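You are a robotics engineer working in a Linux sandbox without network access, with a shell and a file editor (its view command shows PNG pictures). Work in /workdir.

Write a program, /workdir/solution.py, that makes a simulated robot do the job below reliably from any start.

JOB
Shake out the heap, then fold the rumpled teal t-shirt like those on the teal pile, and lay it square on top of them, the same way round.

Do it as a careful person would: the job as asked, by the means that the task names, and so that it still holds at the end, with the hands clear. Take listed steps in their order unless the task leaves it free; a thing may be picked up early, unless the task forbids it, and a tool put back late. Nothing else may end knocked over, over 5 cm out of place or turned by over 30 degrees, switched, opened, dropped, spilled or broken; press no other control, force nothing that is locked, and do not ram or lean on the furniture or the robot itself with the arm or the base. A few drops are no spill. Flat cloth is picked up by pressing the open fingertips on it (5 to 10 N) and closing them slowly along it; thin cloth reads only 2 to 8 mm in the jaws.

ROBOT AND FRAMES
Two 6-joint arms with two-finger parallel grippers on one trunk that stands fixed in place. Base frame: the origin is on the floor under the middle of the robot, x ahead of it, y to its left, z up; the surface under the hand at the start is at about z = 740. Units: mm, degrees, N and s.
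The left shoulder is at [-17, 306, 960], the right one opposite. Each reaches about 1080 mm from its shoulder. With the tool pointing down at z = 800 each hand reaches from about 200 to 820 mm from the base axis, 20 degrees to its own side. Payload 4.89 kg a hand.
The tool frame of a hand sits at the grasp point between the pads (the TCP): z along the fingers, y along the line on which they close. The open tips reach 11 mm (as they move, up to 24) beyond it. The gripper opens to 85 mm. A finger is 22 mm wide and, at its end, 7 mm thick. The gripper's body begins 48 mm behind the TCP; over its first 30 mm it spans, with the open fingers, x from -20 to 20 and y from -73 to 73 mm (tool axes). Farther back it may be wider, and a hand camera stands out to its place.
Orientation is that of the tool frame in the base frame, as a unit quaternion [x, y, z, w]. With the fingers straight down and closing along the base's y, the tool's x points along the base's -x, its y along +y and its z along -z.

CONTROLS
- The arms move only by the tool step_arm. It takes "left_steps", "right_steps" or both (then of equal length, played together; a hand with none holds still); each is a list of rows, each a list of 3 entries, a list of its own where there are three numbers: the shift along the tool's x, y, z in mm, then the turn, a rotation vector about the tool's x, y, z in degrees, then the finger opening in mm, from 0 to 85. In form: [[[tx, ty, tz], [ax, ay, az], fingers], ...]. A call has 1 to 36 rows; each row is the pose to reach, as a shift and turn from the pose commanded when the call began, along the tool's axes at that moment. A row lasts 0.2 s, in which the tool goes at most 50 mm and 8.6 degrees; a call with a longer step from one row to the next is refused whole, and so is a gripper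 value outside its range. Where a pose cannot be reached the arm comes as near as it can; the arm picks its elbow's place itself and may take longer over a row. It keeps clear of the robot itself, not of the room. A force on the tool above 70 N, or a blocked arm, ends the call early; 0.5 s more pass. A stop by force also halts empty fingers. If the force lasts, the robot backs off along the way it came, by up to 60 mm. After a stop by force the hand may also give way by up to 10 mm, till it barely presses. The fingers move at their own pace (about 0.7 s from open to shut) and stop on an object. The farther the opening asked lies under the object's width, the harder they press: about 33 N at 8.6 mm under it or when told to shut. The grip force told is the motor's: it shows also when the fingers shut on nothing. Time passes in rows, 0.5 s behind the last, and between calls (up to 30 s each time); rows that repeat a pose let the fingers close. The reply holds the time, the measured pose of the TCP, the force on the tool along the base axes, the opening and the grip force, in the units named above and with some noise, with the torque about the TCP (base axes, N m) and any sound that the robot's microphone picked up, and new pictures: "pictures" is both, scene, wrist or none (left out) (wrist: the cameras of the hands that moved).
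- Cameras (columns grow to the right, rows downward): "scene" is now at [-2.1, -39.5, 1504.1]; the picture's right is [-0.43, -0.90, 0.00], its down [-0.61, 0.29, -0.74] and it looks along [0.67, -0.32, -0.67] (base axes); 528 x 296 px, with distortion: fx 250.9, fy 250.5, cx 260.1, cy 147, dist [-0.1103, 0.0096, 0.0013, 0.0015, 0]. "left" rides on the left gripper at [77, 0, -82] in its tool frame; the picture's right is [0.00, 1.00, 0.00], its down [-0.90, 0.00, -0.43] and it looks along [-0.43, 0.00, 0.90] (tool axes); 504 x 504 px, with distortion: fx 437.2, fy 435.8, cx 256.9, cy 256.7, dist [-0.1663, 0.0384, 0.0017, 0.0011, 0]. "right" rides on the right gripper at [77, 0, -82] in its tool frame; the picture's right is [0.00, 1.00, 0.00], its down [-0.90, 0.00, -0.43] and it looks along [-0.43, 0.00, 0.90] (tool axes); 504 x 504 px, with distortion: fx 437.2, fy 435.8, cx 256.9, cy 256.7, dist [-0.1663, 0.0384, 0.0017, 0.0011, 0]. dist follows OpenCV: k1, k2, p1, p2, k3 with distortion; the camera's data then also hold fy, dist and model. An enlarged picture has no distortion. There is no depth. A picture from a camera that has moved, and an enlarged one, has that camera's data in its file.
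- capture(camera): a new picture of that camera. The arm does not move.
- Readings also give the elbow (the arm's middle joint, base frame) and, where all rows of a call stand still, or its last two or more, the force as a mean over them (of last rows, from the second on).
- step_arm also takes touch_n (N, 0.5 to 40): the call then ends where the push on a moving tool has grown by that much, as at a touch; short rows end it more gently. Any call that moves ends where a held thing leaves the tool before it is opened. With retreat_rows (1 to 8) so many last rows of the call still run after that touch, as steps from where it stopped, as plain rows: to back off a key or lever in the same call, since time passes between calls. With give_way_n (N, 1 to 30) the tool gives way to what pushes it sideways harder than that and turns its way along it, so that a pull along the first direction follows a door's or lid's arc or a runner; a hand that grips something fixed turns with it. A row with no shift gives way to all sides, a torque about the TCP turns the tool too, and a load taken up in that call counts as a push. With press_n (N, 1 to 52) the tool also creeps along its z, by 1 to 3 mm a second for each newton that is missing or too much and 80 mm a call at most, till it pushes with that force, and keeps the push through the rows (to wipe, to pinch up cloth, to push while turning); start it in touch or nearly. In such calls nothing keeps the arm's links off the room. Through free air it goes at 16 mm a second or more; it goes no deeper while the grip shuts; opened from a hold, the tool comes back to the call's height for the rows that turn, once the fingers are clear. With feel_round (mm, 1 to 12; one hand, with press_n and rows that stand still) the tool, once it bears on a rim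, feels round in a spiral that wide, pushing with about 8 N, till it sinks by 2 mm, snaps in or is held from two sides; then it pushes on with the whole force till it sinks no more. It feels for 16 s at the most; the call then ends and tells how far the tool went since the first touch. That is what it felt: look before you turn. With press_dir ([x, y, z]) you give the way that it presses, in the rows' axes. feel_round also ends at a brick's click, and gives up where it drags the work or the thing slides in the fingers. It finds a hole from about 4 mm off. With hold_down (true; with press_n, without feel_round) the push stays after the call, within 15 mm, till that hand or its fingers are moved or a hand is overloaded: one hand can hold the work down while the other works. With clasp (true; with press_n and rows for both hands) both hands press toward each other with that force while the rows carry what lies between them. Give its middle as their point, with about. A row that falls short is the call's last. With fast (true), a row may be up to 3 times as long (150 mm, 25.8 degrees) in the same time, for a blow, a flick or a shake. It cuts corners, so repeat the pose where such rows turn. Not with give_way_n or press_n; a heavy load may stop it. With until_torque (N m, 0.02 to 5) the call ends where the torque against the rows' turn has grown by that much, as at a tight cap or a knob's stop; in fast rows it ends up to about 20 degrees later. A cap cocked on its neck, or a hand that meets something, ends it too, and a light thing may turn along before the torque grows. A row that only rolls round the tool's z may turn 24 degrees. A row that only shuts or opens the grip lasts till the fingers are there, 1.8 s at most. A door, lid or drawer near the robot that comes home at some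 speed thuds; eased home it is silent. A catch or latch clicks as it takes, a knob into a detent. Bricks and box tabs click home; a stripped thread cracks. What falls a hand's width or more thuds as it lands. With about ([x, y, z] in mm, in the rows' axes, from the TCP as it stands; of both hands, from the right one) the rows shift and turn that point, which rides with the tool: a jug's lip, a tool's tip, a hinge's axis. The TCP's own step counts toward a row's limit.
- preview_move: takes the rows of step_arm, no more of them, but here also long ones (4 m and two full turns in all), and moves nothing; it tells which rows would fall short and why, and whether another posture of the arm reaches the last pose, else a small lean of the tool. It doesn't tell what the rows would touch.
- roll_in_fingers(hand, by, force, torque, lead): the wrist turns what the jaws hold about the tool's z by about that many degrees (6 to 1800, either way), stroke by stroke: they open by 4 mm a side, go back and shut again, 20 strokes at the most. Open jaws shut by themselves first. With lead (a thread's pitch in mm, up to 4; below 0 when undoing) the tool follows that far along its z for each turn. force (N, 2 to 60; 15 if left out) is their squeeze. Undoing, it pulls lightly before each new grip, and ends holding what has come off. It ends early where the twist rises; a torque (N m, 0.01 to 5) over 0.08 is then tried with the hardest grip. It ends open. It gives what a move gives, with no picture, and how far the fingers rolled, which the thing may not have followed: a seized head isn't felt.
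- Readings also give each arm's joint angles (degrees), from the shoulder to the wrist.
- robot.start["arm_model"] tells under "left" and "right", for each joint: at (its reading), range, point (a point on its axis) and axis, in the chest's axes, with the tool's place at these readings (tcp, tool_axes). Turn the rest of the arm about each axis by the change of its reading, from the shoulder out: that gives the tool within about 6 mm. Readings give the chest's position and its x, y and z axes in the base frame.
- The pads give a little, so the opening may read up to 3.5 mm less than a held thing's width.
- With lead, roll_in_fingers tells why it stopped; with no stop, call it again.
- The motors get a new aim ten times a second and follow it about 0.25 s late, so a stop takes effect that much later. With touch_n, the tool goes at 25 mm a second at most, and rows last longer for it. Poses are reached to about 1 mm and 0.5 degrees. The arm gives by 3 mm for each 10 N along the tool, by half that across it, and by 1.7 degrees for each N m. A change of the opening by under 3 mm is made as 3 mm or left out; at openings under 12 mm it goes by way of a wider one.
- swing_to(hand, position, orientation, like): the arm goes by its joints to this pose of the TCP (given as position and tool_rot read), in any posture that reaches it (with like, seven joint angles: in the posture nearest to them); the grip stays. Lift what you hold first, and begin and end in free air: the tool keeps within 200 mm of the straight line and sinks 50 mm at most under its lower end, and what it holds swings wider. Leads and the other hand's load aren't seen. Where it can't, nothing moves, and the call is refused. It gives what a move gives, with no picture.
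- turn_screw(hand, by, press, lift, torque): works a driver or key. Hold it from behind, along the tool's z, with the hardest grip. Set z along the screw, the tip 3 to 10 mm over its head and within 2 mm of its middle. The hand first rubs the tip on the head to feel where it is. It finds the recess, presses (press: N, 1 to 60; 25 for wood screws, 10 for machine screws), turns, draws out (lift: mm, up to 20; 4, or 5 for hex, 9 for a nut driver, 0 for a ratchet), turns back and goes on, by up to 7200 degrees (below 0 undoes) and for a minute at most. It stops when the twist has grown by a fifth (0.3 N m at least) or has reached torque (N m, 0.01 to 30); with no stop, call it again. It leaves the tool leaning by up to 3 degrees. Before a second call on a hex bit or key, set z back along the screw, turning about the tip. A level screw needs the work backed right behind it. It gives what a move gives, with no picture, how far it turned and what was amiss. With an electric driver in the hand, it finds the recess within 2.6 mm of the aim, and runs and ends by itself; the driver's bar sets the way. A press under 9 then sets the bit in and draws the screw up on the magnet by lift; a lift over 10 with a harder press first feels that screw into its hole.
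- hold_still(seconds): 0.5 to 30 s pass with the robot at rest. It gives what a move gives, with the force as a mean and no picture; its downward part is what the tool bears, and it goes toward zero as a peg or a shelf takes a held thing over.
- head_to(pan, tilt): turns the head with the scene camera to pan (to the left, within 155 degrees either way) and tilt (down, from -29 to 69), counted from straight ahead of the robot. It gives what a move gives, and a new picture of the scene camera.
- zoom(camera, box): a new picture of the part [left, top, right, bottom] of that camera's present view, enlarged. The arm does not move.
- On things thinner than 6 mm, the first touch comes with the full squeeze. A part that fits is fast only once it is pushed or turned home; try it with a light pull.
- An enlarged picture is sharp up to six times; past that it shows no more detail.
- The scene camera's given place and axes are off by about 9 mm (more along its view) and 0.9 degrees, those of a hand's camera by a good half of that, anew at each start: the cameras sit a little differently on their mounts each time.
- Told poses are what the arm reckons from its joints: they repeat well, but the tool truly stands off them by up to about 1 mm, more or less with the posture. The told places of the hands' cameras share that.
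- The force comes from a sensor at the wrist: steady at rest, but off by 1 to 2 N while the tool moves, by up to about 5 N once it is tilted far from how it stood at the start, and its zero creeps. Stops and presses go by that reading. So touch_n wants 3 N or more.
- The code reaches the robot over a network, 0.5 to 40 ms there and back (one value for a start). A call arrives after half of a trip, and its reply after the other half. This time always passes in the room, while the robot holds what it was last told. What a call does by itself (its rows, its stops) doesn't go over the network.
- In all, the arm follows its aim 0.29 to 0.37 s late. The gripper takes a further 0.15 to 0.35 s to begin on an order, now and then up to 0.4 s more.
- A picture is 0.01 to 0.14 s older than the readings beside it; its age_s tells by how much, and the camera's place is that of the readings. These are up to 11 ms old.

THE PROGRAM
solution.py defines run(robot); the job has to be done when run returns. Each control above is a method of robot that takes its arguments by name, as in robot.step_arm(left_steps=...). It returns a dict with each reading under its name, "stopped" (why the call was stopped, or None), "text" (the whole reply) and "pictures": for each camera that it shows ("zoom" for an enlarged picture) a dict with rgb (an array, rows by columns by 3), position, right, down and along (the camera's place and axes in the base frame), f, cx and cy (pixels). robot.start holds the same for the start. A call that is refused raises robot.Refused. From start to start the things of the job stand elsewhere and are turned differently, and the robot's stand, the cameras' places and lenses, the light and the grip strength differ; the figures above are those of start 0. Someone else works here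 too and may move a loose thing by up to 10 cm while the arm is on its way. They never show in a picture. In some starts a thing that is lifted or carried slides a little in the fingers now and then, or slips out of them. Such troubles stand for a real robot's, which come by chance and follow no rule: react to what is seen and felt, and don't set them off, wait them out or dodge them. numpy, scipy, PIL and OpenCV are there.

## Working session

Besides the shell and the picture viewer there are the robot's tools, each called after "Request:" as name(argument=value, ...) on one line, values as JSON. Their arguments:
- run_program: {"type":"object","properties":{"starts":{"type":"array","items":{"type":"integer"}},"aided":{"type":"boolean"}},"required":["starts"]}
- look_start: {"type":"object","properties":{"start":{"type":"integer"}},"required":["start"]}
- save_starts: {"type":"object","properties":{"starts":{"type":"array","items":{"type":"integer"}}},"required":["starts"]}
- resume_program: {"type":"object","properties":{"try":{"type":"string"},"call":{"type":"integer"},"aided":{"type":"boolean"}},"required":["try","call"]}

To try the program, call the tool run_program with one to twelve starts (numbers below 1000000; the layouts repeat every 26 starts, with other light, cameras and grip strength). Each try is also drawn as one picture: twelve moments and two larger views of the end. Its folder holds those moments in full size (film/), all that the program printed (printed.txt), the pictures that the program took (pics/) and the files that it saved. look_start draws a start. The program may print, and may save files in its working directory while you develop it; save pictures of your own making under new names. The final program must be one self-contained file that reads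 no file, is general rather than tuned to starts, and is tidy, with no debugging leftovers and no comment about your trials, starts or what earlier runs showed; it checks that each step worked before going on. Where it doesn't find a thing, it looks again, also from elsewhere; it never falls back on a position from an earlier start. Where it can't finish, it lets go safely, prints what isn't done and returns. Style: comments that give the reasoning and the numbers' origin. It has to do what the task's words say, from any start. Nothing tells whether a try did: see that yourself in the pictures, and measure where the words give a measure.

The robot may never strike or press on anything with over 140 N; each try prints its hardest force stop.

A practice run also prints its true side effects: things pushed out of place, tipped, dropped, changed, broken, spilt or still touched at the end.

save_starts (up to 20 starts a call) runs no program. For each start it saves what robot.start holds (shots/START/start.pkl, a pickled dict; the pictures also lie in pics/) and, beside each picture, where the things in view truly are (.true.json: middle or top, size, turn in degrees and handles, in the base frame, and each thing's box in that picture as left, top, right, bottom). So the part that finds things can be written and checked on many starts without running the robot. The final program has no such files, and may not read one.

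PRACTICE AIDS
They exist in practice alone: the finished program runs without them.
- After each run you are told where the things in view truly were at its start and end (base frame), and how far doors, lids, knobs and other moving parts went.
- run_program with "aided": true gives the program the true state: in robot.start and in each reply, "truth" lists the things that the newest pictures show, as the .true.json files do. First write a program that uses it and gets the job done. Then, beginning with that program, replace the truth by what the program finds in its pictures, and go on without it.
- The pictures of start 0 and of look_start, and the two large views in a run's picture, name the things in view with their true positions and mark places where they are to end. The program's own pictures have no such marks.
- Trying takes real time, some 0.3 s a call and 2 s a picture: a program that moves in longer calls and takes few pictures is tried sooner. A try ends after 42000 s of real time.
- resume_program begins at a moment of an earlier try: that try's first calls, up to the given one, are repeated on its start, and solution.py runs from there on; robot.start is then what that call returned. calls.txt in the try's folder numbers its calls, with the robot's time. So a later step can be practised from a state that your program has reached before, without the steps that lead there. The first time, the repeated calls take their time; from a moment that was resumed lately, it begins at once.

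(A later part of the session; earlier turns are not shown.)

```bash
cd /workdir; cat dev/p1_vision.py
```

```text
"""Shake out a rumpled t-shirt, fold it like those on the pile and lay it on top of them.

Plan
  1. Take the heap by two corners, pull it taut, shake it and lay it down: the hem comes free.
  2. Take the hem and lay the shirt out face up, its collar away from the robot.
  3. For each side, lift the line of the fold till the side hangs free, and lay it back down
     on top of that side. This leaves a strip as wide as the pile, the sleeves underneath.
  4. Lift the strip where it is to be folded across, so that it hangs double, and draw it onto
     the pile with the collar half uppermost.
Every step ends with a look, and what is seen decides the next step; so a slip or a shirt that
someone has moved only costs a repeat. Units: mm, degrees, N; base frame.
"""
import cv2
import numpy as np
from scipy.ndimage import gaussian_filter1d, maximum_filter1d
from scipy.optimize import least_squares
from scipy.spatial.transform import Rotation as Rot

HANDS = ('left', 'right')
SIDE = {'left': 1, 'right': -1}          # sign of y on each hand's side
UP = np.array([0.0, 0.0, 1.0])

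# The work place, measured in the scene camera's picture: a table in the corner of a room.
TABLE = 740.0
TABLE_AREA = (190, 890, -890, 590)       # x from, x to (back wall), y from, y to (left wall)

# The garment, measured lying flat.
SHIRT_WIDTH = 316.0
SHIRT_LENGTH = 428.0                     # hem to collar
ARMPIT = 255.0                           # from the hem
CUFF_SPAN = 480.0                        # with the sleeves spread; pulled taut they span 510
COLLAR_TIPS = 106                        # between the two ends of the collar, its highest points
PRINT_MIDDLE = 290.0                     # from the hem; the print covers some 3500 square mm


class Setback(Exception):
    """A step did not work; the shirt has to be looked at afresh."""


def unit(degrees):
    return np.array([np.cos(np.radians(degrees)), np.sin(np.radians(degrees))])


def bearing(v):
    return float(np.degrees(np.arctan2(v[1], v[0])))


def wrap(degrees):
    return (degrees + 180) % 360 - 180


def leftward(v):
    return np.array([-v[1], v[0]])


# ------------------------------------------------------------------------------------ seeing

class Camera:
    """One picture with its lens and its pose, corrected by the mount's error if that is known."""

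    def __init__(self, pic, mount=None, clear_rows=None):
        self.rgb = pic['rgb']
        self.lens = np.array([[pic['f'], 0, pic['cx']], [0, pic.get('fy', pic['f']), pic['cy']], [0, 0, 1]])
        self.dist = np.array(pic.get('dist', [0] * 5), float)
        self.axes = np.array([pic['right'], pic['down'], pic['along']], float).T
        self.place = np.array(pic['position'], float)
        self.rows = clear_rows or len(self.rgb)      # below these, a hand camera sees its fingers
        if mount is not None:
            self.place = self.place + self.axes @ mount[:3]
            self.axes = self.axes @ Rot.from_rotvec(mount[3:], degrees=True).as_matrix()

    def pixels(self, points):
        """Columns and rows of base points; off the picture for those behind or far aside."""
        q = (points - self.place) @ self.axes
        x, y = q[..., 0] / np.maximum(q[..., 2], 1), q[..., 1] / np.maximum(q[..., 2], 1)
        k1, k2, p1, p2, _ = self.dist
        r2 = x * x + y * y
        gain = 1 + k1 * r2 + k2 * r2 * r2
        u = self.lens[0, 2] + self.lens[0, 0] * (x * gain + 2 * p1 * x * y + p2 * (r2 + 2 * x * x))
        v = self.lens[1, 2] + self.lens[1, 1] * (y * gain + 2 * p2 * x * y + p1 * (r2 + 2 * y * y))
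        return np.where(r2 < 2.5, u, -9).astype(np.float32), np.where(r2 < 2.5, v, -9).astype(np.float32)

    def slopes(self, pixels):
        """Right and down per unit of depth for these pixels, free of distortion."""
        return cv2.undistortPoints(np.asarray(pixels, float).reshape(-1, 1, 2), self.lens, self.dist)[:, 0]

    def behind(self, points, z):
        """Where the lines of sight through these points meet the level z."""
        d = points - self.place
        return (self.place + d * (z - self.place[2]) / d[..., 2:])[..., :2]


def tealness(rgb):
    """Green over red, which shade hardly changes: 0.3 to 0.45 on the cloth, about 0 on the table."""
    rgb = rgb.astype(np.float32)
    return (rgb[..., 1] - rgb[..., 0]) / (rgb[..., 1] + rgb[..., 0] + 10)


TEAL = 0.14                              # under half way: the cloth pales at its rounded edges

# Innermost and topmost point of either open fingertip in a hand camera's axes, from the gripper's size.
FINGERTIPS = np.array([[-43.3, 36, 120.6], [-46, 21.2, 112.4], [43.3, 36, 120.6], [46, 21.2, 112.4]])
MOUNT_PLAY = np.array([3, 3, 5, 0.35, 0.35, 0.35])   # how far off a hand camera is said to sit
PIXEL = 0.0023                           # one pixel of a hand camera as a slope


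def see_fingertips(pic):
    """The slopes at which the open fingertips show, and the rows above them; None if unclear."""
    cam = Camera(pic)
    rgb = cv2.GaussianBlur(cam.rgb, (0, 0), 0.8)
    light = rgb.max(axis=2)
    dark = (light < 0.5 * np.median(light[200:290])) & (tealness(rgb) < TEAL)
    dark[:290] = False                   # the tips show at about row 335, give or take 35
    labels = cv2.connectedComponents(cv2.morphologyEx(dark.astype(np.uint8), cv2.MORPH_OPEN, np.ones((5, 5))))[1]
    seen, top = [], len(rgb)
    for side, corner in ((-1, labels[440:, :60]), (1, labels[440:, -60:])):
        if not corner.any():
            return None
        rows, cols = np.nonzero(labels == np.bincount(corner[corner > 0]).argmax())
        slopes = cam.slopes(np.c_[cols, rows])
        seen += [side * np.sort(side * slopes[:, 0])[7], np.sort(slopes[:, 1])[5]]
        top = min(top, rows.min())
    return np.array(seen), int(top) - 6


def mount_misfit(mount, seen):
    """How badly a mount error (shift, turn) explains the fingertips, and how unlikely it is."""
    q = (FINGERTIPS - mount[:3]) @ Rot.from_rotvec(mount[3:], degrees=True).as_matrix()
    expected = np.array([q[0, 0], q[1, 1], q[2, 0], q[3, 1]]) / q[:, 2]
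    return np.r_[(expected - seen) / (1.5 * PIXEL), mount / MOUNT_PLAY]


class Shape:
    """A patch of teal seen from above: its outline (anticlockwise, a point each mm) and its print."""

    def __init__(self, outline, print_points, whole):
        self.outline = outline
        self.print = print_points        # one point for each square mm of the white print
        self.whole = whole               # False if it runs out of the pictures
        moments = cv2.moments(outline.astype(np.float32))
        self.area = moments['m00']
        self.middle = np.array([moments['m10'], moments['m01']]) / self.area

    def bend(self, reach):
        """At each point: the inner angle between chords of that reach, and the way inward."""
        ahead = np.roll(self.outline, -reach, axis=0) - self.outline
        back = np.roll(self.outline, reach, axis=0) - self.outline
        start = np.degrees(np.arctan2(ahead[:, 1], ahead[:, 0]))
        inner = (np.degrees(np.arctan2(back[:, 1], back[:, 0])) - start) % 360
        return inner, wrap(start + inner / 2)

    def corners(self, widest=130):
        """Corners as dicts: index, place, way inward, angle, and angle at the very tip."""
        inner, inward = self.bend(22)
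        tip, _ = self.bend(7)
        both = inner + tip
        best = np.min([np.roll(both, k) for k in range(-20, 21)], axis=0)
        return [dict(index=i, place=self.outline[i], inward=inward[i], angle=inner[i], tip=tip[i])
                for i in np.nonzero((both == best) & (inner < widest))[0]]


def top_view(cams, area, z, hide=None):
    """A map of area = (x from, to, y from, to) at the level z, a pixel to the mm, and what of it was seen.

    Each spot is read from the camera that looks down on it most steeply. hide lists the corners
    of something solid, the pile, whose picture is greyed out.
    """
    xs, ys = np.arange(area[0], area[1], dtype=np.float32), np.arange(area[2], area[3], dtype=np.float32)
    grid = np.dstack([*np.meshgrid(xs, ys), np.full((len(ys), len(xs)), z, np.float32)])
    rgb, steepest = np.zeros(grid.shape, np.float32), np.zeros(grid.shape[:2])
    for cam in cams:
        u, v = cam.pixels(grid)
        steep = (cam.place[2] - z) / np.linalg.norm(grid - cam.place, axis=2)
        use = (u > 1) & (u < cam.rgb.shape[1] - 2) & (v > 1) & (v < cam.rows - 2) & (steep > steepest)
        view = cv2.GaussianBlur(cv2.remap(cam.rgb, u, v, cv2.INTER_LINEAR, borderMode=cv2.BORDER_REPLICATE), (0, 0), 1)
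        if hide is not None:
            cv2.fillConvexPoly(view, cv2.convexHull((cam.behind(hide, z) - [xs[0], ys[0]]).astype(np.int32)), (0, 0, 0))
        rgb[use], steepest[use] = view[use], steep[use]
    return rgb, steepest > 0


def shapes(cams, area, z, hide=None, least=2500):
    """The teal patches in a top view that cover at least so many square mm, the largest first."""
    rgb, seen = top_view(cams, area, z, hide)
    teal, light = tealness(rgb), rgb[..., 0]
    blue = (rgb[..., 2] - rgb[..., 1]) / (rgb[..., 2] + rgb[..., 1] + 1)
    origin = np.array([area[0], area[2]], float)
    unseen = cv2.erode(seen.astype(np.uint8), np.ones((5, 5)), borderValue=0) == 0
    mask = cv2.morphologyEx((teal > TEAL).astype(np.uint8), cv2.MORPH_OPEN, np.ones((3, 3)))
    mask = cv2.morphologyEx(mask, cv2.MORPH_CLOSE, np.ones((5, 5)))
    found = []
    for contour in cv2.findContours(mask, cv2.RETR_EXTERNAL, cv2.CHAIN_APPROX_NONE)[0]:
        if cv2.contourArea(contour) < least:
            continue
        inside = cv2.drawContours(np.zeros_like(mask), [contour], 0, 1, -1) > 0
        if np.median((teal - blue)[inside]) < 0.18:  # the cloth gives 0.23 or more, the robot's blue caps 0.15 at most
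            continue
        points = contour[:, 0].astype(float)
        if cv2.contourArea(contour, oriented=True) < 0:
            points = points[::-1]
        points = np.mean([np.roll(points, k, axis=0) for k in range(-2, 3)], axis=0)
        run = np.r_[0, np.cumsum(np.linalg.norm(np.diff(points, axis=0), axis=1))]
        outline = np.c_[[np.interp(np.arange(run[-1]), run, points[:, k]) for k in (0, 1)]].T + origin
        white = inside & (teal < TEAL) & (light > 2 * np.median(light[inside]))
        white &= cv2.erode(inside.astype(np.uint8), np.ones((7, 7))) > 0
        found.append(Shape(outline, np.argwhere(white)[:, ::-1] + origin, not (inside & unseen).any()))
    return sorted(found, key=lambda shape: -shape.area)


def shift_of(shape, cam, xy, z, hide, reach=20):
    """How far the shape's outline near xy lies from where it was, as a close view shows it.

    Also gives the part of the view that even then does not match. Along a straight edge nothing
    can be told, so a shift costs a little.
    """
    x, y = np.round(xy).astype(int)
    rgb, seen = top_view([cam], (x - 90, x + 91, y - 90, y + 91), z, hide)
    now = np.where(tealness(rgb) > TEAL, 1, -1) * seen
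    then = np.full((181 + 2 * reach,) * 2, -1, np.float32)
    cv2.fillPoly(then, [np.round(shape.outline - [x - 90 - reach, y - 90 - reach]).astype(np.int32)], 1)
    wrong = (seen.sum() - cv2.matchTemplate(then, now.astype(np.float32), cv2.TM_CCORR)) / 2
    shifts = reach - np.indices(wrong.shape)[::-1].reshape(2, -1).T
    best = np.argmin(wrong.ravel() + 1.5 * (shifts ** 2).sum(axis=1))
    return shifts[best].astype(float), wrong.ravel()[best] / max(seen.sum(), 1)


def around(xy, half):
    """The part of the table within half a side of xy (a little more where cloth stands up before a wall)."""
    return (int(max(xy[0] - half, TABLE_AREA[0] - 20)), int(min(xy[0] + half, TABLE_AREA[1] + 40)),
            int(max(xy[1] - half, TABLE_AREA[2])), int(min(xy[1] + half, TABLE_AREA[3] + 20)))


class Frame:
    """Axes on the table that lie along a garment: (s, w) = toward the collar, to the left of that."""

    def __init__(self, origin, along):
        self.origin = np.asarray(origin, float)
        self.along = along / np.linalg.norm(along)
        self.across = leftward(self.along)

    def of(self, xy):
        return (np.asarray(xy) - self.origin) @ np.c_[self.along, self.across]

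    def at(self, s, w):
        return self.origin + s * self.along + w * self.across


def line_fit(points):
    """Slope and offset of w over s, fitted once more without the worst fifth (puckers, stray corners)."""
    fit = np.polyfit(*points.T, 1)
    off = np.abs(np.polyval(fit, points[:, 0]) - points[:, 1])
    return np.polyfit(*points[off <= np.percentile(off, 80)].T, 1)


class Oblong:
    """A folded garment's outline as an oblong: a frame at its middle, its length and its width."""

    def __init__(self, shape, along):
        frame = Frame(shape.middle, along)
        for _ in range(3):               # turn the frame till both long edges lie evenly about it
            p = frame.of(shape.outline)
            low, high = p[:, 0].min(), p[:, 0].max()
            flanks = p[(p[:, 0] > low + 25) & (p[:, 0] < high - 45)]     # the shoulders slope over 45 mm
            left, right = line_fit(flanks[flanks[:, 1] > 0]), line_fit(flanks[flanks[:, 1] < 0])
            slope, offset = (left + right) / 2
            frame = Frame(frame.at((low + high) / 2, offset), frame.along + slope * frame.across)
        p = frame.of(shape.outline)
        self.shape, self.frame = shape, frame
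        self.length, self.width = np.ptp(p[:, 0]), left[1] - right[1]
        sides = np.where(p[:, 1] > 0, p[:, 1] - np.polyval(left, p[:, 0]), np.polyval(right, p[:, 0]) - p[:, 1])
        self.overhang = sides.max()      # how far anything stands out beyond the straight sides


def find_hem(shape):
    """The two corners of the hem, in the outline's order, or None.

    The hem is the one straight edge of the body's width from which two straight sides run off at
    right angles; at the top the sleeves spoil that.
    """
    best, count = None, len(shape.outline)
    corners = shape.corners(140)
    for a in corners:
        for b in corners:
            chord = b['place'] - a['place']
            width, between = np.linalg.norm(chord), (b['index'] - a['index']) % count
            if not 0.8 * SHIRT_WIDTH < width < 1.12 * SHIRT_WIDTH or between > 1.25 * SHIRT_WIDTH:
                continue
            p = Frame(a['place'], chord).of(np.roll(shape.outline, -a['index'], axis=0))
            sides = p[-130], p[(between + 130) % count] - [width, 0]     # half way up to the armpits
            if min(side[1] for side in sides) < 95:
                continue
            flaw = np.abs(p[:between, 1]).max() + sum(abs(side[0]) for side in sides) / 4 + abs(width - SHIRT_WIDTH) / 3
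            if flaw < 55 and (best is None or flaw < best[0]):
                best = flaw, a, b
    return best and best[1:]


def collar_of(shape, frame):
    """The point midway between the collar's two tips, which stand out at the far end of the frame."""
    p = frame.of(shape.outline)
    column = np.round(p[:, 1] - p[:, 1].min()).astype(int)
    top = np.full(column.max() + 1, p[:, 0].max() - 60)
    np.maximum.at(top, column, p[:, 0])
    both = gaussian_filter1d(maximum_filter1d(top, 3), 3)
    both = (both[COLLAR_TIPS:] + both[:-COLLAR_TIPS]) / 2
    return frame.at(both.max() + 2, p[:, 1].min() + np.argmax(both) + COLLAR_TIPS / 2)


class Spread:
    """A shape read as the shirt with its collar away from the robot, its sides open or folded under.

    The frame starts at the middle of the hem. straight tells whether the reading fits: the shirt
    lies face up at its full length, with a straight hem.
    """

    def __init__(self, shape):
        frame = Frame(shape.middle, unit(0))
        for _ in range(3):
            frame = Frame(collar_of(shape, frame), frame.along)
            p = frame.of(shape.outline)
            foot = p[:, 0].min()
            # Between the hem's corners, which may be tucked in, and the sleeves.
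            body = p[(p[:, 0] > foot + 60) & (p[:, 0] < foot + 0.8 * ARMPIT)]
            hem = p[(p[:, 0] < foot + 60) & (np.abs(p[:, 1]) < 65)]
            if min((body[:, 1] > 0).sum(), (body[:, 1] < 0).sum(), len(hem)) < 50:
                self.straight = False
                return
            edges = {side: line_fit(body[side * body[:, 1] > 0]) for side in (1, -1)}
            hem_line = line_fit(hem[:, ::-1])
            slope = np.median([edges[1][0], edges[-1][0], -hem_line[0]])
            last, frame = frame, Frame(frame.origin, frame.along + slope * frame.across)
        # A side that is still open lies half a width from the axis, which fixes the axis best.
        waist = foot + ARMPIT / 2
        halves = {side: side * np.polyval(edge, waist) for side, edge in edges.items()}
        aside = [side * (half - SHIRT_WIDTH / 2) for side, half in halves.items() if half > 0.44 * SHIRT_WIDTH]
        along = last.origin - last.at(waist, np.mean(aside)) if aside else frame.along
        self.shape, self.length = shape, -hem_line[1]
        self.frame = Frame(last.origin - self.length * along / np.linalg.norm(along), along)
        self.reach = {side: (side * self.frame.of(shape.outline)[:, 1]).max() for side in (1, -1)}
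        mark = self.frame.of(shape.print).mean(axis=0) if len(shape.print) > 1000 else np.zeros(2)
        self.straight = (abs(self.length - SHIRT_LENGTH) < 17 and abs(bearing(along)) < 20
                         and np.linalg.norm(mark - [PRINT_MIDDLE, 0]) < 35
                         and max(halves.values()) < 0.57 * SHIRT_WIDTH and abs(hem_line[0]) < 0.15
                         and np.abs(np.polyval(hem_line, hem[:, 1]) - hem[:, 0]).max() < 10)

    def end(self, sign, w):
        """s of the shoulder (+1) or the hem (-1) just inward of w."""
        p = self.frame.of(self.shape.outline)
        return sign * (sign * p[np.abs(p[:, 1] - 0.9 * w) < 8, 0]).max()
```

```bash
cd /workdir; cat dev/p2_motion.py dev/p4_run.py; echo ------; cat dev/p9_debug.py; echo -----; cat dev/variants.py; echo ------; cat dev/mock.py; echo -----; cat dev/judge.py; cut -c1-300 dev/p8_starts.py
```

```text
# ------------------------------------------------------------------------------------ moving

TIP = 24.0                               # nearly shut, the fingers end this far beyond the TCP
SHOULDER = {'left': np.array([60.0, 420, 960]), 'right': np.array([60.0, -420, 960])}   # on the first axes
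ARM_SPAN = 805.0                         # upper arm and forearm are 817 long (the arm model), less a reserve
ARM_FOLDED = 165.0                       # what they span with the elbow at the end of its range, and a reserve


class Pose:
    """Where the fingertips are, how the hand is turned, and its opening.

    yaw is the way that the hand's camera faces (the fingers close across it); lean is the level
    way in which the fingers point, as long as they are degrees off the vertical. A pose is one
    vector, so that poses can be blended without the wrist taking a short cut over its limit.
    """

    def __init__(self, tip, yaw, lean=(0, 0), jaw=0):
        self.v = np.array([*tip, yaw, *lean, jaw], float)
        self.tip, self.lean = self.v[:3], self.v[4:6]
        self.yaw, self.jaw = self.v[3], self.v[6]

    def but(self, xy=None, z=None, yaw=None, lean=None, jaw=None):
        return Pose([*(self.tip[:2] if xy is None else xy), self.tip[2] if z is None else z],
                    self.yaw if yaw is None else yaw, self.lean if lean is None else lean,
                    self.jaw if jaw is None else jaw)

    def raised(self, by):
        return self.but(z=self.tip[2] + by)

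    def toward(self, other, part):
        v = self.v + part * (other.v - self.v)
        return Pose(v[:3], v[3], v[4:6], other.jaw)

    def rot(self):
        return (Rot.from_rotvec([self.lean[1], -self.lean[0], 0], degrees=True)
                * Rot.from_euler('z', self.yaw, degrees=True) * Rot.from_quat([0, 1, 0, 0]))

    def tcp(self):
        return self.tip - TIP * self.rot().apply(UP)


def heading(hand, xy):
    return bearing(np.asarray(xy)[:2] - SHOULDER[hand][:2])


def wrist_point(hand, pose):
    """The end of the forearm. From the arm model: the wrist's middle lies 242 mm behind the TCP,
    134 mm inward of the arm's plane and 100 mm beyond the forearm's end."""
    along = pose.rot().apply(UP)
    middle = pose.tcp() - 242 * along - SHOULDER[hand]
    turn = bearing(middle) + SIDE[hand] * np.degrees(np.arcsin(min(1, 134 / np.hypot(*middle[:2]))))
    normal = np.r_[leftward(unit(turn)), 0]
    link = np.cross(along, normal)
    end = middle - 100 * link / np.linalg.norm(link)
    return SHOULDER[hand] + end - normal * (end @ normal)


def in_reach(hand, pose):
    """True if the arm gets there with its wrist (60 mm in radius) and hand (up to 70) clear of the walls."""
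    end = wrist_point(hand, pose)
    middle = pose.tcp() - 242 * pose.rot().apply(UP)
    camera = pose.tcp() + pose.rot().apply([77, 0, -82])
    return (ARM_FOLDED < np.linalg.norm(end - SHOULDER[hand]) < ARM_SPAN and np.hypot(*(middle - SHOULDER[hand])[:2]) > 255
            and abs(pose.yaw - heading(hand, end)) < 165 and end[1] < TABLE_AREA[3] - 65
            and max(middle[0] + 65, pose.tip[0] + 50, camera[0] + 30) < TABLE_AREA[1]
            and max(middle[1] + 65, pose.tip[1] + 50, camera[1] + 30) < TABLE_AREA[3])


def reaching(hand, pose):
    """The pose, with the fingers pointed away from the shoulder or toward it as far as the arm's reach asks."""
    outward = unit(heading(hand, pose.tip))
    for _ in range(20):
        span = np.linalg.norm(wrist_point(hand, pose) - SHOULDER[hand])
        if span > ARM_SPAN:
            pose = pose.but(lean=pose.lean + 2 * outward)
        elif span < ARM_FOLDED or np.hypot(*(pose.tcp() - 242 * pose.rot().apply(UP) - SHOULDER[hand])[:2]) < 255:
            pose = pose.but(lean=pose.lean - 2 * outward)
    return pose


class Arms:
    """Moves the hands through poses given in the base frame."""

    def __init__(self, robot):
        self.robot = robot
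        self.reply = robot.start
        self.pose = {}
        for hand in HANDS:
            opening = self.reply[hand + '_opening']
            self.pose[hand] = self.measured(hand, heading(hand, self.reply[hand + '_position']),
                                            min(opening, 85) if opening > 15 else 0)

    def measured(self, hand, near_yaw, jaw):
        rot = Rot.from_quat(self.reply[hand + '_tool_rot'])
        along = rot.apply(UP)
        lean = np.degrees(np.arccos(np.clip(-along[2], -1, 1))) * unit(bearing(along))
        yaw = bearing((Rot.from_rotvec([-lean[1], lean[0], 0], degrees=True) * rot).apply([-1, 0, 0]))
        return Pose(self.reply[hand + '_position'] + TIP * along, near_yaw + wrap(yaw - near_yaw), lean, jaw)

    def opening(self, hand):
        return self.reply[hand + '_opening']

    def holds(self, hand):
        return self.pose[hand].jaw == 0 and self.opening(hand) > 0.5     # one ply reads 0.7 mm, empty jaws 0

    def span(self):
        return np.linalg.norm(self.pose['left'].tip - self.pose['right'].tip)

    def play(self, rows, look=False, **options):
        """Runs one pose a row for each hand given. Raises Setback if they don't get there."""
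        count = len(next(iter(rows.values())))
        for first in range(0, count, 36):
            call = dict(options)
            for hand, poses in rows.items():
                back, tcp = self.pose[hand].rot().inv(), self.pose[hand].tcp()
                call[hand + '_steps'] = [[back.apply(p.tcp() - tcp).tolist(), (back * p.rot()).as_rotvec(degrees=True).tolist(),
                                          float(p.jaw)] for p in poses[first:first + 36]]
            if look and first + 36 >= count:
                call['pictures'] = 'wrist'
            self.reply = self.robot.step_arm(**call)
            short = False
            for hand, poses in rows.items():
                aim = poses[first:first + 36][-1]
                jaw = self.pose[hand].jaw if self.reply['stopped'] else aim.jaw
                got = self.measured(hand, aim.yaw, jaw)
                off = np.linalg.norm(got.tip - aim.tip)
                if 'press_n' in options:             # the aim now lies deeper: 3 mm for 10 N
                    self.pose[hand] = aim.but(z=got.tip[2] - 0.3 * max(0, self.reply[hand + '_ft_force'][2]))
                else:
                    self.pose[hand] = got if self.reply['stopped'] or off > 12 else aim
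                    short |= off > 12
            if self.reply['stopped'] and 'touch_n' in options:
                return
            if self.reply['stopped'] or short:
                raise Setback(self.reply['stopped'] or 'an arm fell short')

    def move(self, paths, stride=47.0, look=False, **options):
        """Goes through each hand's poses in straight lines, the hands in step, stride mm a row at most."""
        paths = {hand: path if isinstance(path, list) else [path] for hand, path in paths.items()}
        rows, at = {hand: [] for hand in paths}, dict(self.pose)
        for goals in zip(*paths.values()):
            count = 1
            for hand, goal in zip(paths, goals):
                turn = abs(goal.yaw - at[hand].yaw), np.linalg.norm(goal.lean - at[hand].lean)
                count = max(count, np.linalg.norm(goal.tip - at[hand].tip) / stride, np.hypot(*turn) / 8)
            count = int(np.ceil(count))
            for hand, goal in zip(paths, goals):
                rows[hand] += [at[hand].toward(goal, (k + 1) / count) for k in range(count)]
                at[hand] = goal
        if look:                         # a picture may be 0.14 s old: be at rest by then
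            for hand in paths:
                rows[hand].append(at[hand])
        self.play(rows, look, **options)


def run(robot):
    amiss = Job(robot).do()
    print('Not done: %s.' % amiss if amiss else 'The shirt lies folded on the pile.')
------


import time, pickle, traceback
T0 = time.time()
V = {}
LOG = []
np.set_printoptions(precision=1, suppress=True, linewidth=200)
def note(*a):
    print(*[round(float(x), 1) if isinstance(x, (float, np.floating)) else x for x in a])
def truth_of(r):
    for t in r.get('truth', []):
        if t['name'] == 'teal t-shirt': return t
def state(job, tag):
    r = job.arms.reply
    print('[%s] real %d t %.0f' % (tag, time.time() - T0, r['t']), *['%s z%.1f F%.1f o%.1f g%.0f' % (h[0].upper(), r[h + '_position'][2], r[h + '_ft_force'][2], r[h + '_opening'], r[h + '_grasp_force']) for h in HANDS])
    t = truth_of(r)
    if t and tag in ('laid out', 'strip', 'packet', 'end'): print('    truth', {k: (np.array(v, int).tolist() if k in ('own_corners', 'corners', 'neck', 'centre') else v) for k, v in t.items() if k not in ('name', 'box')})
NV = [0]
def pile_truth(job):
    r = job.arms.reply
    print('    piles', [(t['name'], t['centre'], t.get('yaw')) for t in r.get('truth', []) if t['name'] != 'teal t-shirt'])
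def debug_view(job, shape, xy, hands=None, z=None):
    NV[0] += 1
    cams = [job.hand_camera(h) for h in (hands or HANDS) if h in job.arms.reply['pictures']]
    xs = np.arange(xy[0] + 270, xy[0] - 270, -1.); ys = np.arange(xy[1] + 290, xy[1] - 290, -1.)
    Y, X = np.meshgrid(ys, xs); G = np.dstack([X, Y, np.full_like(X, z or job.table + 3)])
    im = np.zeros(G.shape, np.uint8); best = np.zeros(X.shape)
    for c in cams:
        u, v = c.pixels(G); st = 1 / np.linalg.norm(G - c.place, axis=2)
        use = (u > 0) & (u < 503) & (v > 0) & (v < c.rows) & (st > best)
        im[use] = cv2.remap(c.rgb, u, v, cv2.INTER_LINEAR)[use]; best[use] = st[use]
    im = cv2.convertScaleAbs(im[:, :, ::-1], alpha=1.4)
    if shape is not None:
        for p in shape.outline[::4]:
            cv2.circle(im, (int(round(ys[0] - p[1])), int(round(xs[0] - p[0]))), 0, (0, 255, 255))
        pickle.dump((shape.outline, shape.print, shape.whole), open('shape%02d.pkl' % NV[0], 'wb'))
    cv2.imwrite('top%02d.png' % NV[0], im)
def debug_hands(job):
    NV[0] += 1
    cv2.imwrite('hands%02d.png' % NV[0], np.hstack([job.arms.reply['pictures'][h]['rgb'] for h in HANDS])[:, :, ::-1])
def debug_scene(job, p=None, R=100):
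    NV[0] += 1
    if p is None:
        p = np.mean([job.arms.pose[h].tip for h in V.get('hands', HANDS)], axis=0); p[2] = max(760, p[2] - 130) if p[2] < 1080 or job.arms.pose['left'].jaw == 0 else 745
    c = Camera(dict(position=[-4, 0, 1492], right=[0, -1, 0], down=[-.766, 0, -.643], along=[.643, 0, -.766], f=251, cx=260, cy=147, rgb=np.zeros((296, 528, 3)), dist=[-.11, .01, 0, 0, 0]))
    u, v = [float(x) for x in c.pixels(p)]
    H = int(R * .7); u = np.clip(u, R, 528 - R); v = np.clip(v, H, 296 - H)
    r = job.robot.zoom(camera='scene', box=[int(u - R), int(v - H), int(u + R), int(v + H)])
    cv2.imwrite('side%02d.png' % NV[0], r['pictures']['zoom']['rgb'][:, :, ::-1])
def start_no(robot):
    return STARTS.get(tuple(robot.start['head pan, tilt']))
def run(robot):
    k = start_no(robot); V.update(VARIANTS.get(k, {})); print('start', k, V)
    job = Job(robot)
    try:
        job.do()
    except Exception:
        print(traceback.format_exc()[-500:], job.arms.reply['text'][:600]); state(job, 'end')
    for _ in range(40): print(' ' * 100)
-----


S1 = (((70, 80), (135, 140)), ((60, 52), (0, 7)))
S5 = (((80, 90), (155, 175)), ((150, 135), (70, 60), (0, 7)))
S8 = (((90, 100), (175, 200)), ((170, 155), (80, 70), (0, 7)))
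S9 = (((75, 85), (145, 158)), ((135, 120), (65, 55), (0, 7)))
FULL = ((650, 260), (745, 430), (745, 385), (640, 335), (360, 30), (310, 5))
FAR = ((450, 400), (470, 320), (760, 40), (800, 8))
P1 = ((620, 210), (440, 190), (330, 30)) + FULL
P2 = ((730, 290), (560, 290), (350, 30)) + FULL
P3 = ((730, 290), (560, 290), (480, 200)) + FULL
P4 = ((730, 290), (560, 290), (350, 30), (650, 260), (760, 400), (640, 335), (360, 30), (310, 5))
P5 = ((620, 210), (440, 190), (400, 130), (650, 260), (760, 405), (640, 335), (360, 30), (310, 5))
VARIANTS = {
 0: dict(lay=FAR, hempath=P1, spath=(S5, S5), creases=(90, 88), spread=46, tilt=2),
 1: dict(lay=FAR, hempath=P2, spath=(S5, S1), creases=(90, 88), spread=33, tilt=7),
 2: dict(lay=FAR, hempath=P3, spath=(S5, S9), creases=(90, 88), spread=55, tidy=(60, 92, 12, 0)),
 3: dict(lay=FAR, hempath=P4, spath=(S8, S5), creases=(90, 88), spread=46, tilt=2, toe=12),
 6: dict(lay=FAR, hempath=P5, spath=(S9, S9), creases=(90, 88), spread=66, toe=18, tidy=(60, 92, 12, 25)),
 8: dict(lay=FAR, hempath=P1, spath=(S8, S9), creases=(92, 88), spread=33, tilt=7, toe=12),
 9: dict(lay=FAR, hempath=P2, spath=(S5, S5), creases=(94, 90), spread=46, tilt=2, pfirm=False),
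 10: dict(lay=FAR, hempath=P3, spath=(S8, S1), creases=(90, 86), spread=50, tilt=5, pwiden=-7),
 11: dict(lay=FAR, hempath=P4, spath=(S5, S9), creases=(90, 88), spread=80, tidy=(55, 85, 14, 12)),
 13: dict(lay=FAR, hempath=P5, spath=(S5, S1), creases=(90, 88), spread=66, quick=90, tidy=(70, 88, 10, 0)),
 14: dict(lay=FAR, hempath=P1, spath=(S9, S9), creases=(94, 90), spread=39, tilt=5, pjaw=44),
 15: dict(lay=FAR, hempath=P2, spath=(S8, S5), creases=(94, 90), spread=30, tilt=8, pfirm=False),
}
------
"""Kinematic stand-in for the robot with a scripted flat shirt: only to catch coding errors."""
import sys,os,pickle,json,numpy as np,cv2,importlib.util
from scipy.spatial.transform import Rotation as Rot
sp=importlib.util.spec_from_file_location('sol',sys.argv[1]); S=importlib.util.module_from_spec(sp); sp.loader.exec_module(S)
class Refused(Exception): pass
half=[(0,160),(255,160),(250,205),(325,240),(385,130),(408,60),(428,50)]
FLAT=np.array(half+[(s,-w) for s,w in half[::-1]],float)
HEAP=np.array([(36,-123),(101,-70),(85,-50),(100,-20),(110,20),(90,55),(42,77),(-60,106),(-72,75),(-95,64),(-85,40),(-100,10),(-72,-30),(-55,-80),(-27,-98),(5,-92)],float)
class Robot:
    Refused=Refused
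    def __init__(s,k):
        s.start=pickle.load(open(f'/workdir/shots/{k}/start.pkl','rb')); s.t=0; s.n=0
        T=json.load(open(f'/workdir/shots/{k}/pics/000_scene.true.json'))['things']
        s.pile=T[1]; c=np.array(T[0]['centre'][:2]); th=S.bearing(np.array(T[0]['neck'][:2])-c)+22
        s.poly=c+HEAP@Rot.from_euler('z',th,degrees=True).as_matrix()[:2,:2].T
        s.p={h:np.array(s.start[h+'_position']) for h in S.HANDS}; s.r={h:Rot.from_quat(s.start[h+'_tool_rot']) for h in S.HANDS}; s.j={h:85 for h in S.HANDS}
        s.stage=0
        s.fing={h:s.start['pictures'][h]['rgb'] for h in S.HANDS}
    def render(s,c,hand=None):
        H,W=(504,504) if hand else (296,528)
        im=np.full((H,W,3),(135,130,132),np.uint8); cam=S.Camera(dict(c,rgb=im))
        def fill(P,z,col):
            P=np.concatenate([np.linspace(a,b,30) for a,b in zip(P,np.roll(P,-1,0))]); u,v=cam.pixels(np.c_[P,np.full(len(P),z)]); ok=u!=-9
            if ok.sum()>3: cv2.fillPoly(im,[(np.c_[u,v][ok]*16).astype(np.int32)],col,cv2.LINE_AA,4)
        if s.poly is not None: fill(s.poly,743,(40,105,110))
        if s.poly is not None and s.stage>1: fill(np.array([(530,s.y-55),(545,s.y-55),(545,s.y+55),(530,s.y+55)]),743,(200,195,170))
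        f=S.Frame(s.pile['centre'][:2],S.unit(s.pile['yaw']+90))
        fill(np.array([f.at(*q) for q in [(-114,-94),(88,-94),(114,-50),(114,50),(88,94),(-114,94)]]),788,(40,105,110))
        for q in ([(-62,-55),(-50,-55),(-50,55),(-62,55)],[(-35,-10),(15,-25),(15,25),(-35,10)]): fill(np.array([f.at(*x) for x in q]),788,(200,195,170))
        if hand:
            for x in ([(60,335),(88,335),(100,385),(50,503),(0,503),(0,420)],[(454,335),(426,335),(414,385),(464,503),(503,503),(503,420)]): cv2.fillPoly(im,[np.array(x)],(20,20,20))
        return dict(c,rgb=im)
    def hcam(s,h):
        r=s.r[h]; return s.render(dict(position=s.p[h]+r.apply([77,0,-82]),right=r.apply([0,1,0]),down=r.apply([-.903,0,-.43]),along=r.apply([-.43,0,.903]),f=437.2,fy=435.8,cx=256.9,cy=256.7,dist=[-.1663,.0384,.0017,.0011,0]),h)
    def rep(s,pics={}):
        d=dict(t=s.t,stopped=None,text='',pictures=pics)
        for h in S.HANDS: d.update({h+'_position':s.p[h].tolist(),h+'_tool_rot':s.r[h].as_quat().tolist(),h+'_opening':max(4,s.j[h]),h+'_ft_force':[0,0,0],h+'_grasp_force':30})
        return d
    def head_to(s,pan,tilt): return s.rep()
    def hold_still(s,seconds): return s.rep()
    def preview_move(s,**k): return dict(text='every row is in reach',stopped=None)
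    def capture(s,camera): return s.rep({camera:s.hcam(camera) if camera!='scene' else s.zoom('scene',[0,0,528,296])['pictures']['zoom']})
    def zoom(s,camera,box):
        k=528/(box[2]-box[0])*.95
        return s.rep({'zoom':s.render(dict(position=[-4,0,1492],right=[0,-1,0],down=[-.766,0,-.643],along=[.643,0,-.766],f=251*k,cx=264+(260-(box[0]+box[2])/2)*k,cy=148+(147-(box[1]+box[3])/2)*k))})
    def release(s):
        s.stage+=1; y=(s.p['left'][1]+s.p['right'][1])/2
        if s.stage==1: s.poly=np.array([(465,y+160),(465,y-160),(690,y-160),(700,y-205),(745,y-255),(750,y-160),(750,y+160),(745,y+255),(700,y+205),(690,y+160)])
        if s.stage==2: s.y=y; s.poly=np.c_[283+FLAT[:,0],y+FLAT[:,1]]
        if s.stage in (3,4):
            if y>s.y: s.poly[:,1]=np.minimum(s.poly[:,1],s.y+94)
            else: s.poly[:,1]=np.maximum(s.poly[:,1],s.y-94)
        if s.stage==5: s.poly=None
    def step_arm(s,pictures=None,fast=False,touch_n=None,press_n=None,**k):
        rel=False; st=None
        for h in S.HANDS:
            rows=k.get(h+'_steps')
            if not rows: continue
            assert len(rows)<=36; json.dumps(rows)
            if touch_n and len(rows)>3: rows=rows[:len(rows)*2//3]; st='force changed by as much as was asked'
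            p0,r0=s.p[h],s.r[h]
            for t,a,j in rows:
                p,r=p0+r0.apply(t),r0*Rot.from_rotvec(a,degrees=True); m=3 if fast else 1
                assert np.linalg.norm(p-s.p[h])<=50*m and np.degrees((s.r[h].inv()*r).magnitude())<=8.6*m and 0<=j<=85,(h,np.linalg.norm(p-s.p[h]),np.degrees((s.r[h].inv()*r).magnitude()))
                rel|=s.j[h]==0 and j>0; s.p[h],s.r[h],s.j[h]=p,r,j
                z=r.apply([0,0,1]); lean=np.degrees(np.arccos(np.clip(-z[2],-1,1)))*S.unit(S.bearing(z)); P=S.Pose(p+24*z,0,lean)
                e=S.wrist_point(h,P)
                if np.linalg.norm(e-S.SHOULDER[h])>815 or e[1]>528 or np.hypot(*(p-242*z-S.SHOULDER[h])[:2])<245: print('   MOCK reach/wall',h,p.round(),np.linalg.norm(e-S.SHOULDER[h]).round(),e.round())
            n=len(rows)
        s.t+=.2*n+.5
        if rel: s.release()
        r=s.rep({h:s.hcam(h) for h in S.HANDS if pictures and k.get(h+'_steps')}); r['stopped']=st
        return r
os.makedirs('/tmp/mock',exist_ok=True); os.chdir('/tmp/mock')
for k in sys.argv[2:]:
    getattr(S,'V',{}).clear(); getattr(S,'NV',[0])[0]=0; S.run(Robot(int(k)))
-----
import sys,re,json,ast,glob,pickle,numpy as np,cv2
exec(open('/workdir/dev/p1_vision.py').read())
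np.set_printoptions(precision=0,suppress=True,linewidth=200)
for d in sys.argv[1:]:
    k=int(d.rstrip('/').split('start')[1]); L=open(d+'/printed.txt').read().split('\n')
    T=json.load(open(f'/workdir/shots/{k%26}/pics/000_scene.true.json'))['things'][1]
    f=Frame(T['centre'][:2],unit(T['yaw']+90))
    tr=[(L[i-1][:7],ast.literal_eval(l.split('truth',1)[1].strip())) for i,l in enumerate(L) if l.startswith('    truth')]
    if not tr: continue
    t=tr[-1][1]; c=f.of(np.array(t['corners'])[:,:2]); 
    if np.abs(c).max()>250: print(k,'not on pile'); continue
    g=lambda a,b:c[np.argmax(a*c[:,0]+b*c[:,1])]
    FL,FR,NL,NR=g(1,1),g(1,-1),g(-1,1),g(-1,-1)
    sh=sorted(glob.glob(d+'/shape*.pkl')); o=pickle.load(open(sh[-1],'rb'))[0]; p=f.of(o)
    prof=[np.ptp(p[np.abs(p[:,0]-s)<3,1]) for s in (-90,-45,0,45,75)]
    r=cv2.minAreaRect(o.astype(np.float32))[1]
    so=[x for x in (pickle.load(open(q,'rb')) for q in sh) if x[0][:,1].mean()>-100][-1]; ob=Oblong(Shape(*so),np.array([1.,0])); q=ob.frame.of(so[0])
    sp=[np.ptp(q[np.abs(q[:,0]-s)<3,1]) for s in (-195,-110,-10,60,120,170)]
    print('%2d'%k,'FL',FL,'FR',FR,'NL',NL,'NR',NR,'far w %.0f near w %.0f'%(FL[1]-FR[1],NL[1]-NR[1]),'neck',f.of(t['neck'][:2]),'top',t['top_z'],'| strip',np.array(sp),'stack',np.array(prof),'rect',np.array(sorted(r)),'fill %.2f'%(cv2.contourArea(o.astype(np.float32))/np.prod(r)))
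STARTS = {(-25.3, 42.4): 0, (-19.9, 46.5): 1, (-33.0, 44.7): 2, (-30.6, 43.5): 3, (-31.3, 42.5): 4, (-31.2, 46.5): 5, (-21.0, 42.5): 6, (-33.2, 42.6): 7, (-24.2, 41.9): 8, (-24.8, 42.2): 9, (-22.0, 41.6): 10, (-25.8, 42.4): 11, (-27.3, 42.2): 12, (-25.2, 42.8): 13, (-28.6, 43.5): 14, (-28.4, 41.5): 
```

```bash
cd /workdir; ls runs | tail -14; ls runs/013_start3; ls view | tail -20; cat shots/0/pics/000_scene.true.json; grep -v '^ *$' runs/013_start3/printed.txt | cut -c1-260
```

```text
011_start9
012_start0
013_start0
013_start1
013_start10
013_start11
013_start13
013_start14
013_start15
013_start2
013_start3
013_start6
013_start8
013_start9
calls.txt
film
film.png
pics
printed.txt
shape01.pkl
shape02.pkl
shape03.pkl
shape04.pkl
shape05.pkl
shape07.pkl
side06.png
side08.png
solution.py
top01.png
top02.png
top03.png
top04.png
top05.png
top07.png
a.png
b.png
c.png
m0.png
m15.png
{"time_s": 0.0, "things": [{"name": "teal t-shirt", "centre": [752.0, -382.0, 772.0], "corners": [[845.0, -438.0, 742.0], [693.0, -275.0, 743.0], [658.0, -320.0, 744.0], [786.0, -505.0, 748.0]], "top_z": 851.0, "own_corners": [[673.0, -377.0, 741.0], [746.0, -378.0, 741.0], [789.0, -486.0, 741.0], [707.0, -299.0, 741.0]], "lies_open": 0.2, "neck": [833.0, -415.0, 745.0], "box": [237, 125, 281, 167]}, {"name": "folded teal t-shirt", "centre": [401.0, -273.0, 777.0], "size": [189.0, 229.0, 21.0], "yaw": -85.0, "tilt": 0, "foot_top_z": [767.0, 788.0], "box": [236, 186, 311, 252]}, {"name": "folded teal t-shirt", "centre": [403.0, -279.0, 756.0], "size": [189.0, 229.0, 21.0], "yaw": -88.0, "tilt": 0, "foot_top_z": [744.0, 768.0], "box": [254, 228, 312, 255]}, {"name": "shirt board", "centre": [401.0, -278.0, 743.0], "size": [240.0, 280.0, 6.0], "yaw": -87.0, "tilt": 0, "foot_top_z": [740.0, 746.0],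 "box": [225, 179, 325, 272]}]}start 3 {'lay': ((450, 400), (470, 320), (760, 40), (800, 8)), 'hempath': ((730, 290), (560, 290), (350, 30), (650, 260), (760, 400), (640, 335), (360, 30), (310, 5)), 'spath': ((((90, 100), (175, 200)), ((170, 155), (80, 70), (0, 7))), (((80, 90), (155, 175))
calibrate 4 5.1 [  -2.1    5.3    2.1   -0.4    0.     0.1    0.4   -3.8    5.5    0.3    0.    -0.2  385.4 -342.7  774.4]
pile 184 x 231 mm at (423, -346), turned 2.5, taper 31, overhang 5, fill 0.93 774.4 print [-24.    3.6] [-67.5 -48.5  23.   59.9]
corner left [ 666. -342.] [1.9 3. ]
corner right [ 697. -587.] [-0.2  4.5]
[pinched 24] real 424 t 35 L z766.8 F6.4 o3.9 g3 R z766.9 F6.0 o3.9 g3
[bitten] real 533 t 37 L z767.1 F0.2 o3.3 g20 R z767.1 F2.9 o3.3 g16
span 510.0 pull 2.5 None
[taut] real 897 t 46 L z1202.7 F0.1 o3.3 g19 R z1202.9 F-0.3 o3.3 g15
[laid out] real 1211 t 56 L z1113.0 F-0.1 o24.0 g0 R z1113.2 F0.0 o24.0 g0
    truth {'centre': [725, 121, 746], 'corners': [[827, -120, 749], [802, 369, 744], [515, 258, 742], [553, -56, 752]], 'top_z': 762.0, 'own_corners': [[515, 258, 742], [553, -56, 752], [823, -103, 747], [792, 348, 750]], 'lies_open': 0.7, 'neck': [723, 120, 7
take left [535. 225. 740.] [0. 0.] [ 0. -3.] 1.2
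take right [565. -16. 740.] [0. 0.] [0. 0.] 1.4
[pinched 36] real 1384 t 64 L z766.8 F7.0 o4.5 g20 R z766.6 F6.2 o4.5 g20
[laid out] real 1955 t 80 L z1113.4 F-0.1 o24.0 g0 R z1113.2 F0.1 o24.3 g0
    truth {'centre': [508, 101, 746], 'corners': [[640, -88, 753], [636, 284, 749], [289, 251, 742], [288, -20, 749]], 'top_z': 772.0, 'own_corners': [[289, 251, 742], [303, -3, 741], [628, -30, 754], [581, 282, 741]], 'lies_open': 0.84, 'neck': [693, 96, 742]
spread 312 x 421 mm, sleeves 39 and 32, collar 151 wide and -19 aside, area 1277, print 3734 [282.4 110.4] -1.8 print [285.4   5.7]
take left [300. 200. 740.] [ 0. -0.] [ 1. -2.] 2.3
take right [658. 187. 740.] [ 0. -0.] [3. 1.] 5.3
[pinched 30] real 2206 t 91 L z766.7 F6.1 o4.5 g6 R z766.5 F5.1 o4.8 g6
[turned] real 2384 t 96 L z771.1 F2.3 o4.5 g6 R z770.1 F1.5 o4.5 g5
first fold [97.7 97.  96.3] max 108.1 other side [-143.7 -153.5] print [290.8  10.7] collar [424.6   9.6]
take right [299.  36. 740.] [ 0. -0.] [-1.  0.] 2.2
take left [671.  21. 740.] [ 0. -0.] [1. 1.] 3.5
[pinched 30] real 2734 t 113 L z766.7 F7.0 o3.6 g20 R z766.8 F5.7 o4.5 g4
[turned] real 2979 t 119 L z770.4 F1.5 o3.6 g20 R z771.1 F1.6 o4.5 g4
strip 173 x 437 mm at (491, 94), turned -4.0, taper 27, overhang 12, fill 0.97 [209.5 -23.1] collar [214.6  -6.4]
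[strip] real 3099 t 125 L z1113.1 F0.2 o23.7 g0 R z1113.1 F-0.3 o24.3 g0
    truth {'centre': [509, 91, 748], 'corners': [[697, 164, 750], [279, 185, 746], [280, 22, 742], [685, -14, 756]], 'top_z': 765.0, 'own_corners': [[281, 120, 742], [293, 95, 751], [626, 116, 755], [600, 73, 741]], 'lies_open': 0.49, 'neck': [701, 74, 742]}
take left [483. 141. 740.] [-0. -2.] [ 2. -2.] 4.2
take right [477.  49. 740.] [0. 2.] [1. 2.] 4.6
[pinched 56] real 3330 t 132 L z769.9 F5.2 o7.2 g14 R z769.2 F5.8 o7.2 g12
[laid] real 3690 t 141 L z829.5 F0.0 o7.2 g14 R z829.8 F0.6 o6.3 g10
stack 179 x 240 mm at (427, -345), turned 3.5, taper 47, overhang 6, fill 0.93 extent [-115.   -92.1] [125.4  98.5] collar [122.    5.9] camera [-0.6 -9.5]
[end] real 3780 t 150 L z1074.4 F-0.4 o85.2 g0 R z1124.3 F0.5 o84.9 g0
    truth {'centre': [419, -346, 802], 'corners': [[535, -424, 803], [508, -240, 792], [320, -264, 813], [326, -433, 804]], 'top_z': 825.0, 'own_corners': [[503, -326, 799], [500, -355, 803], [480, -308, 809], [445, -364, 809]], 'lies_open': 0.27, 'neck': [535
```

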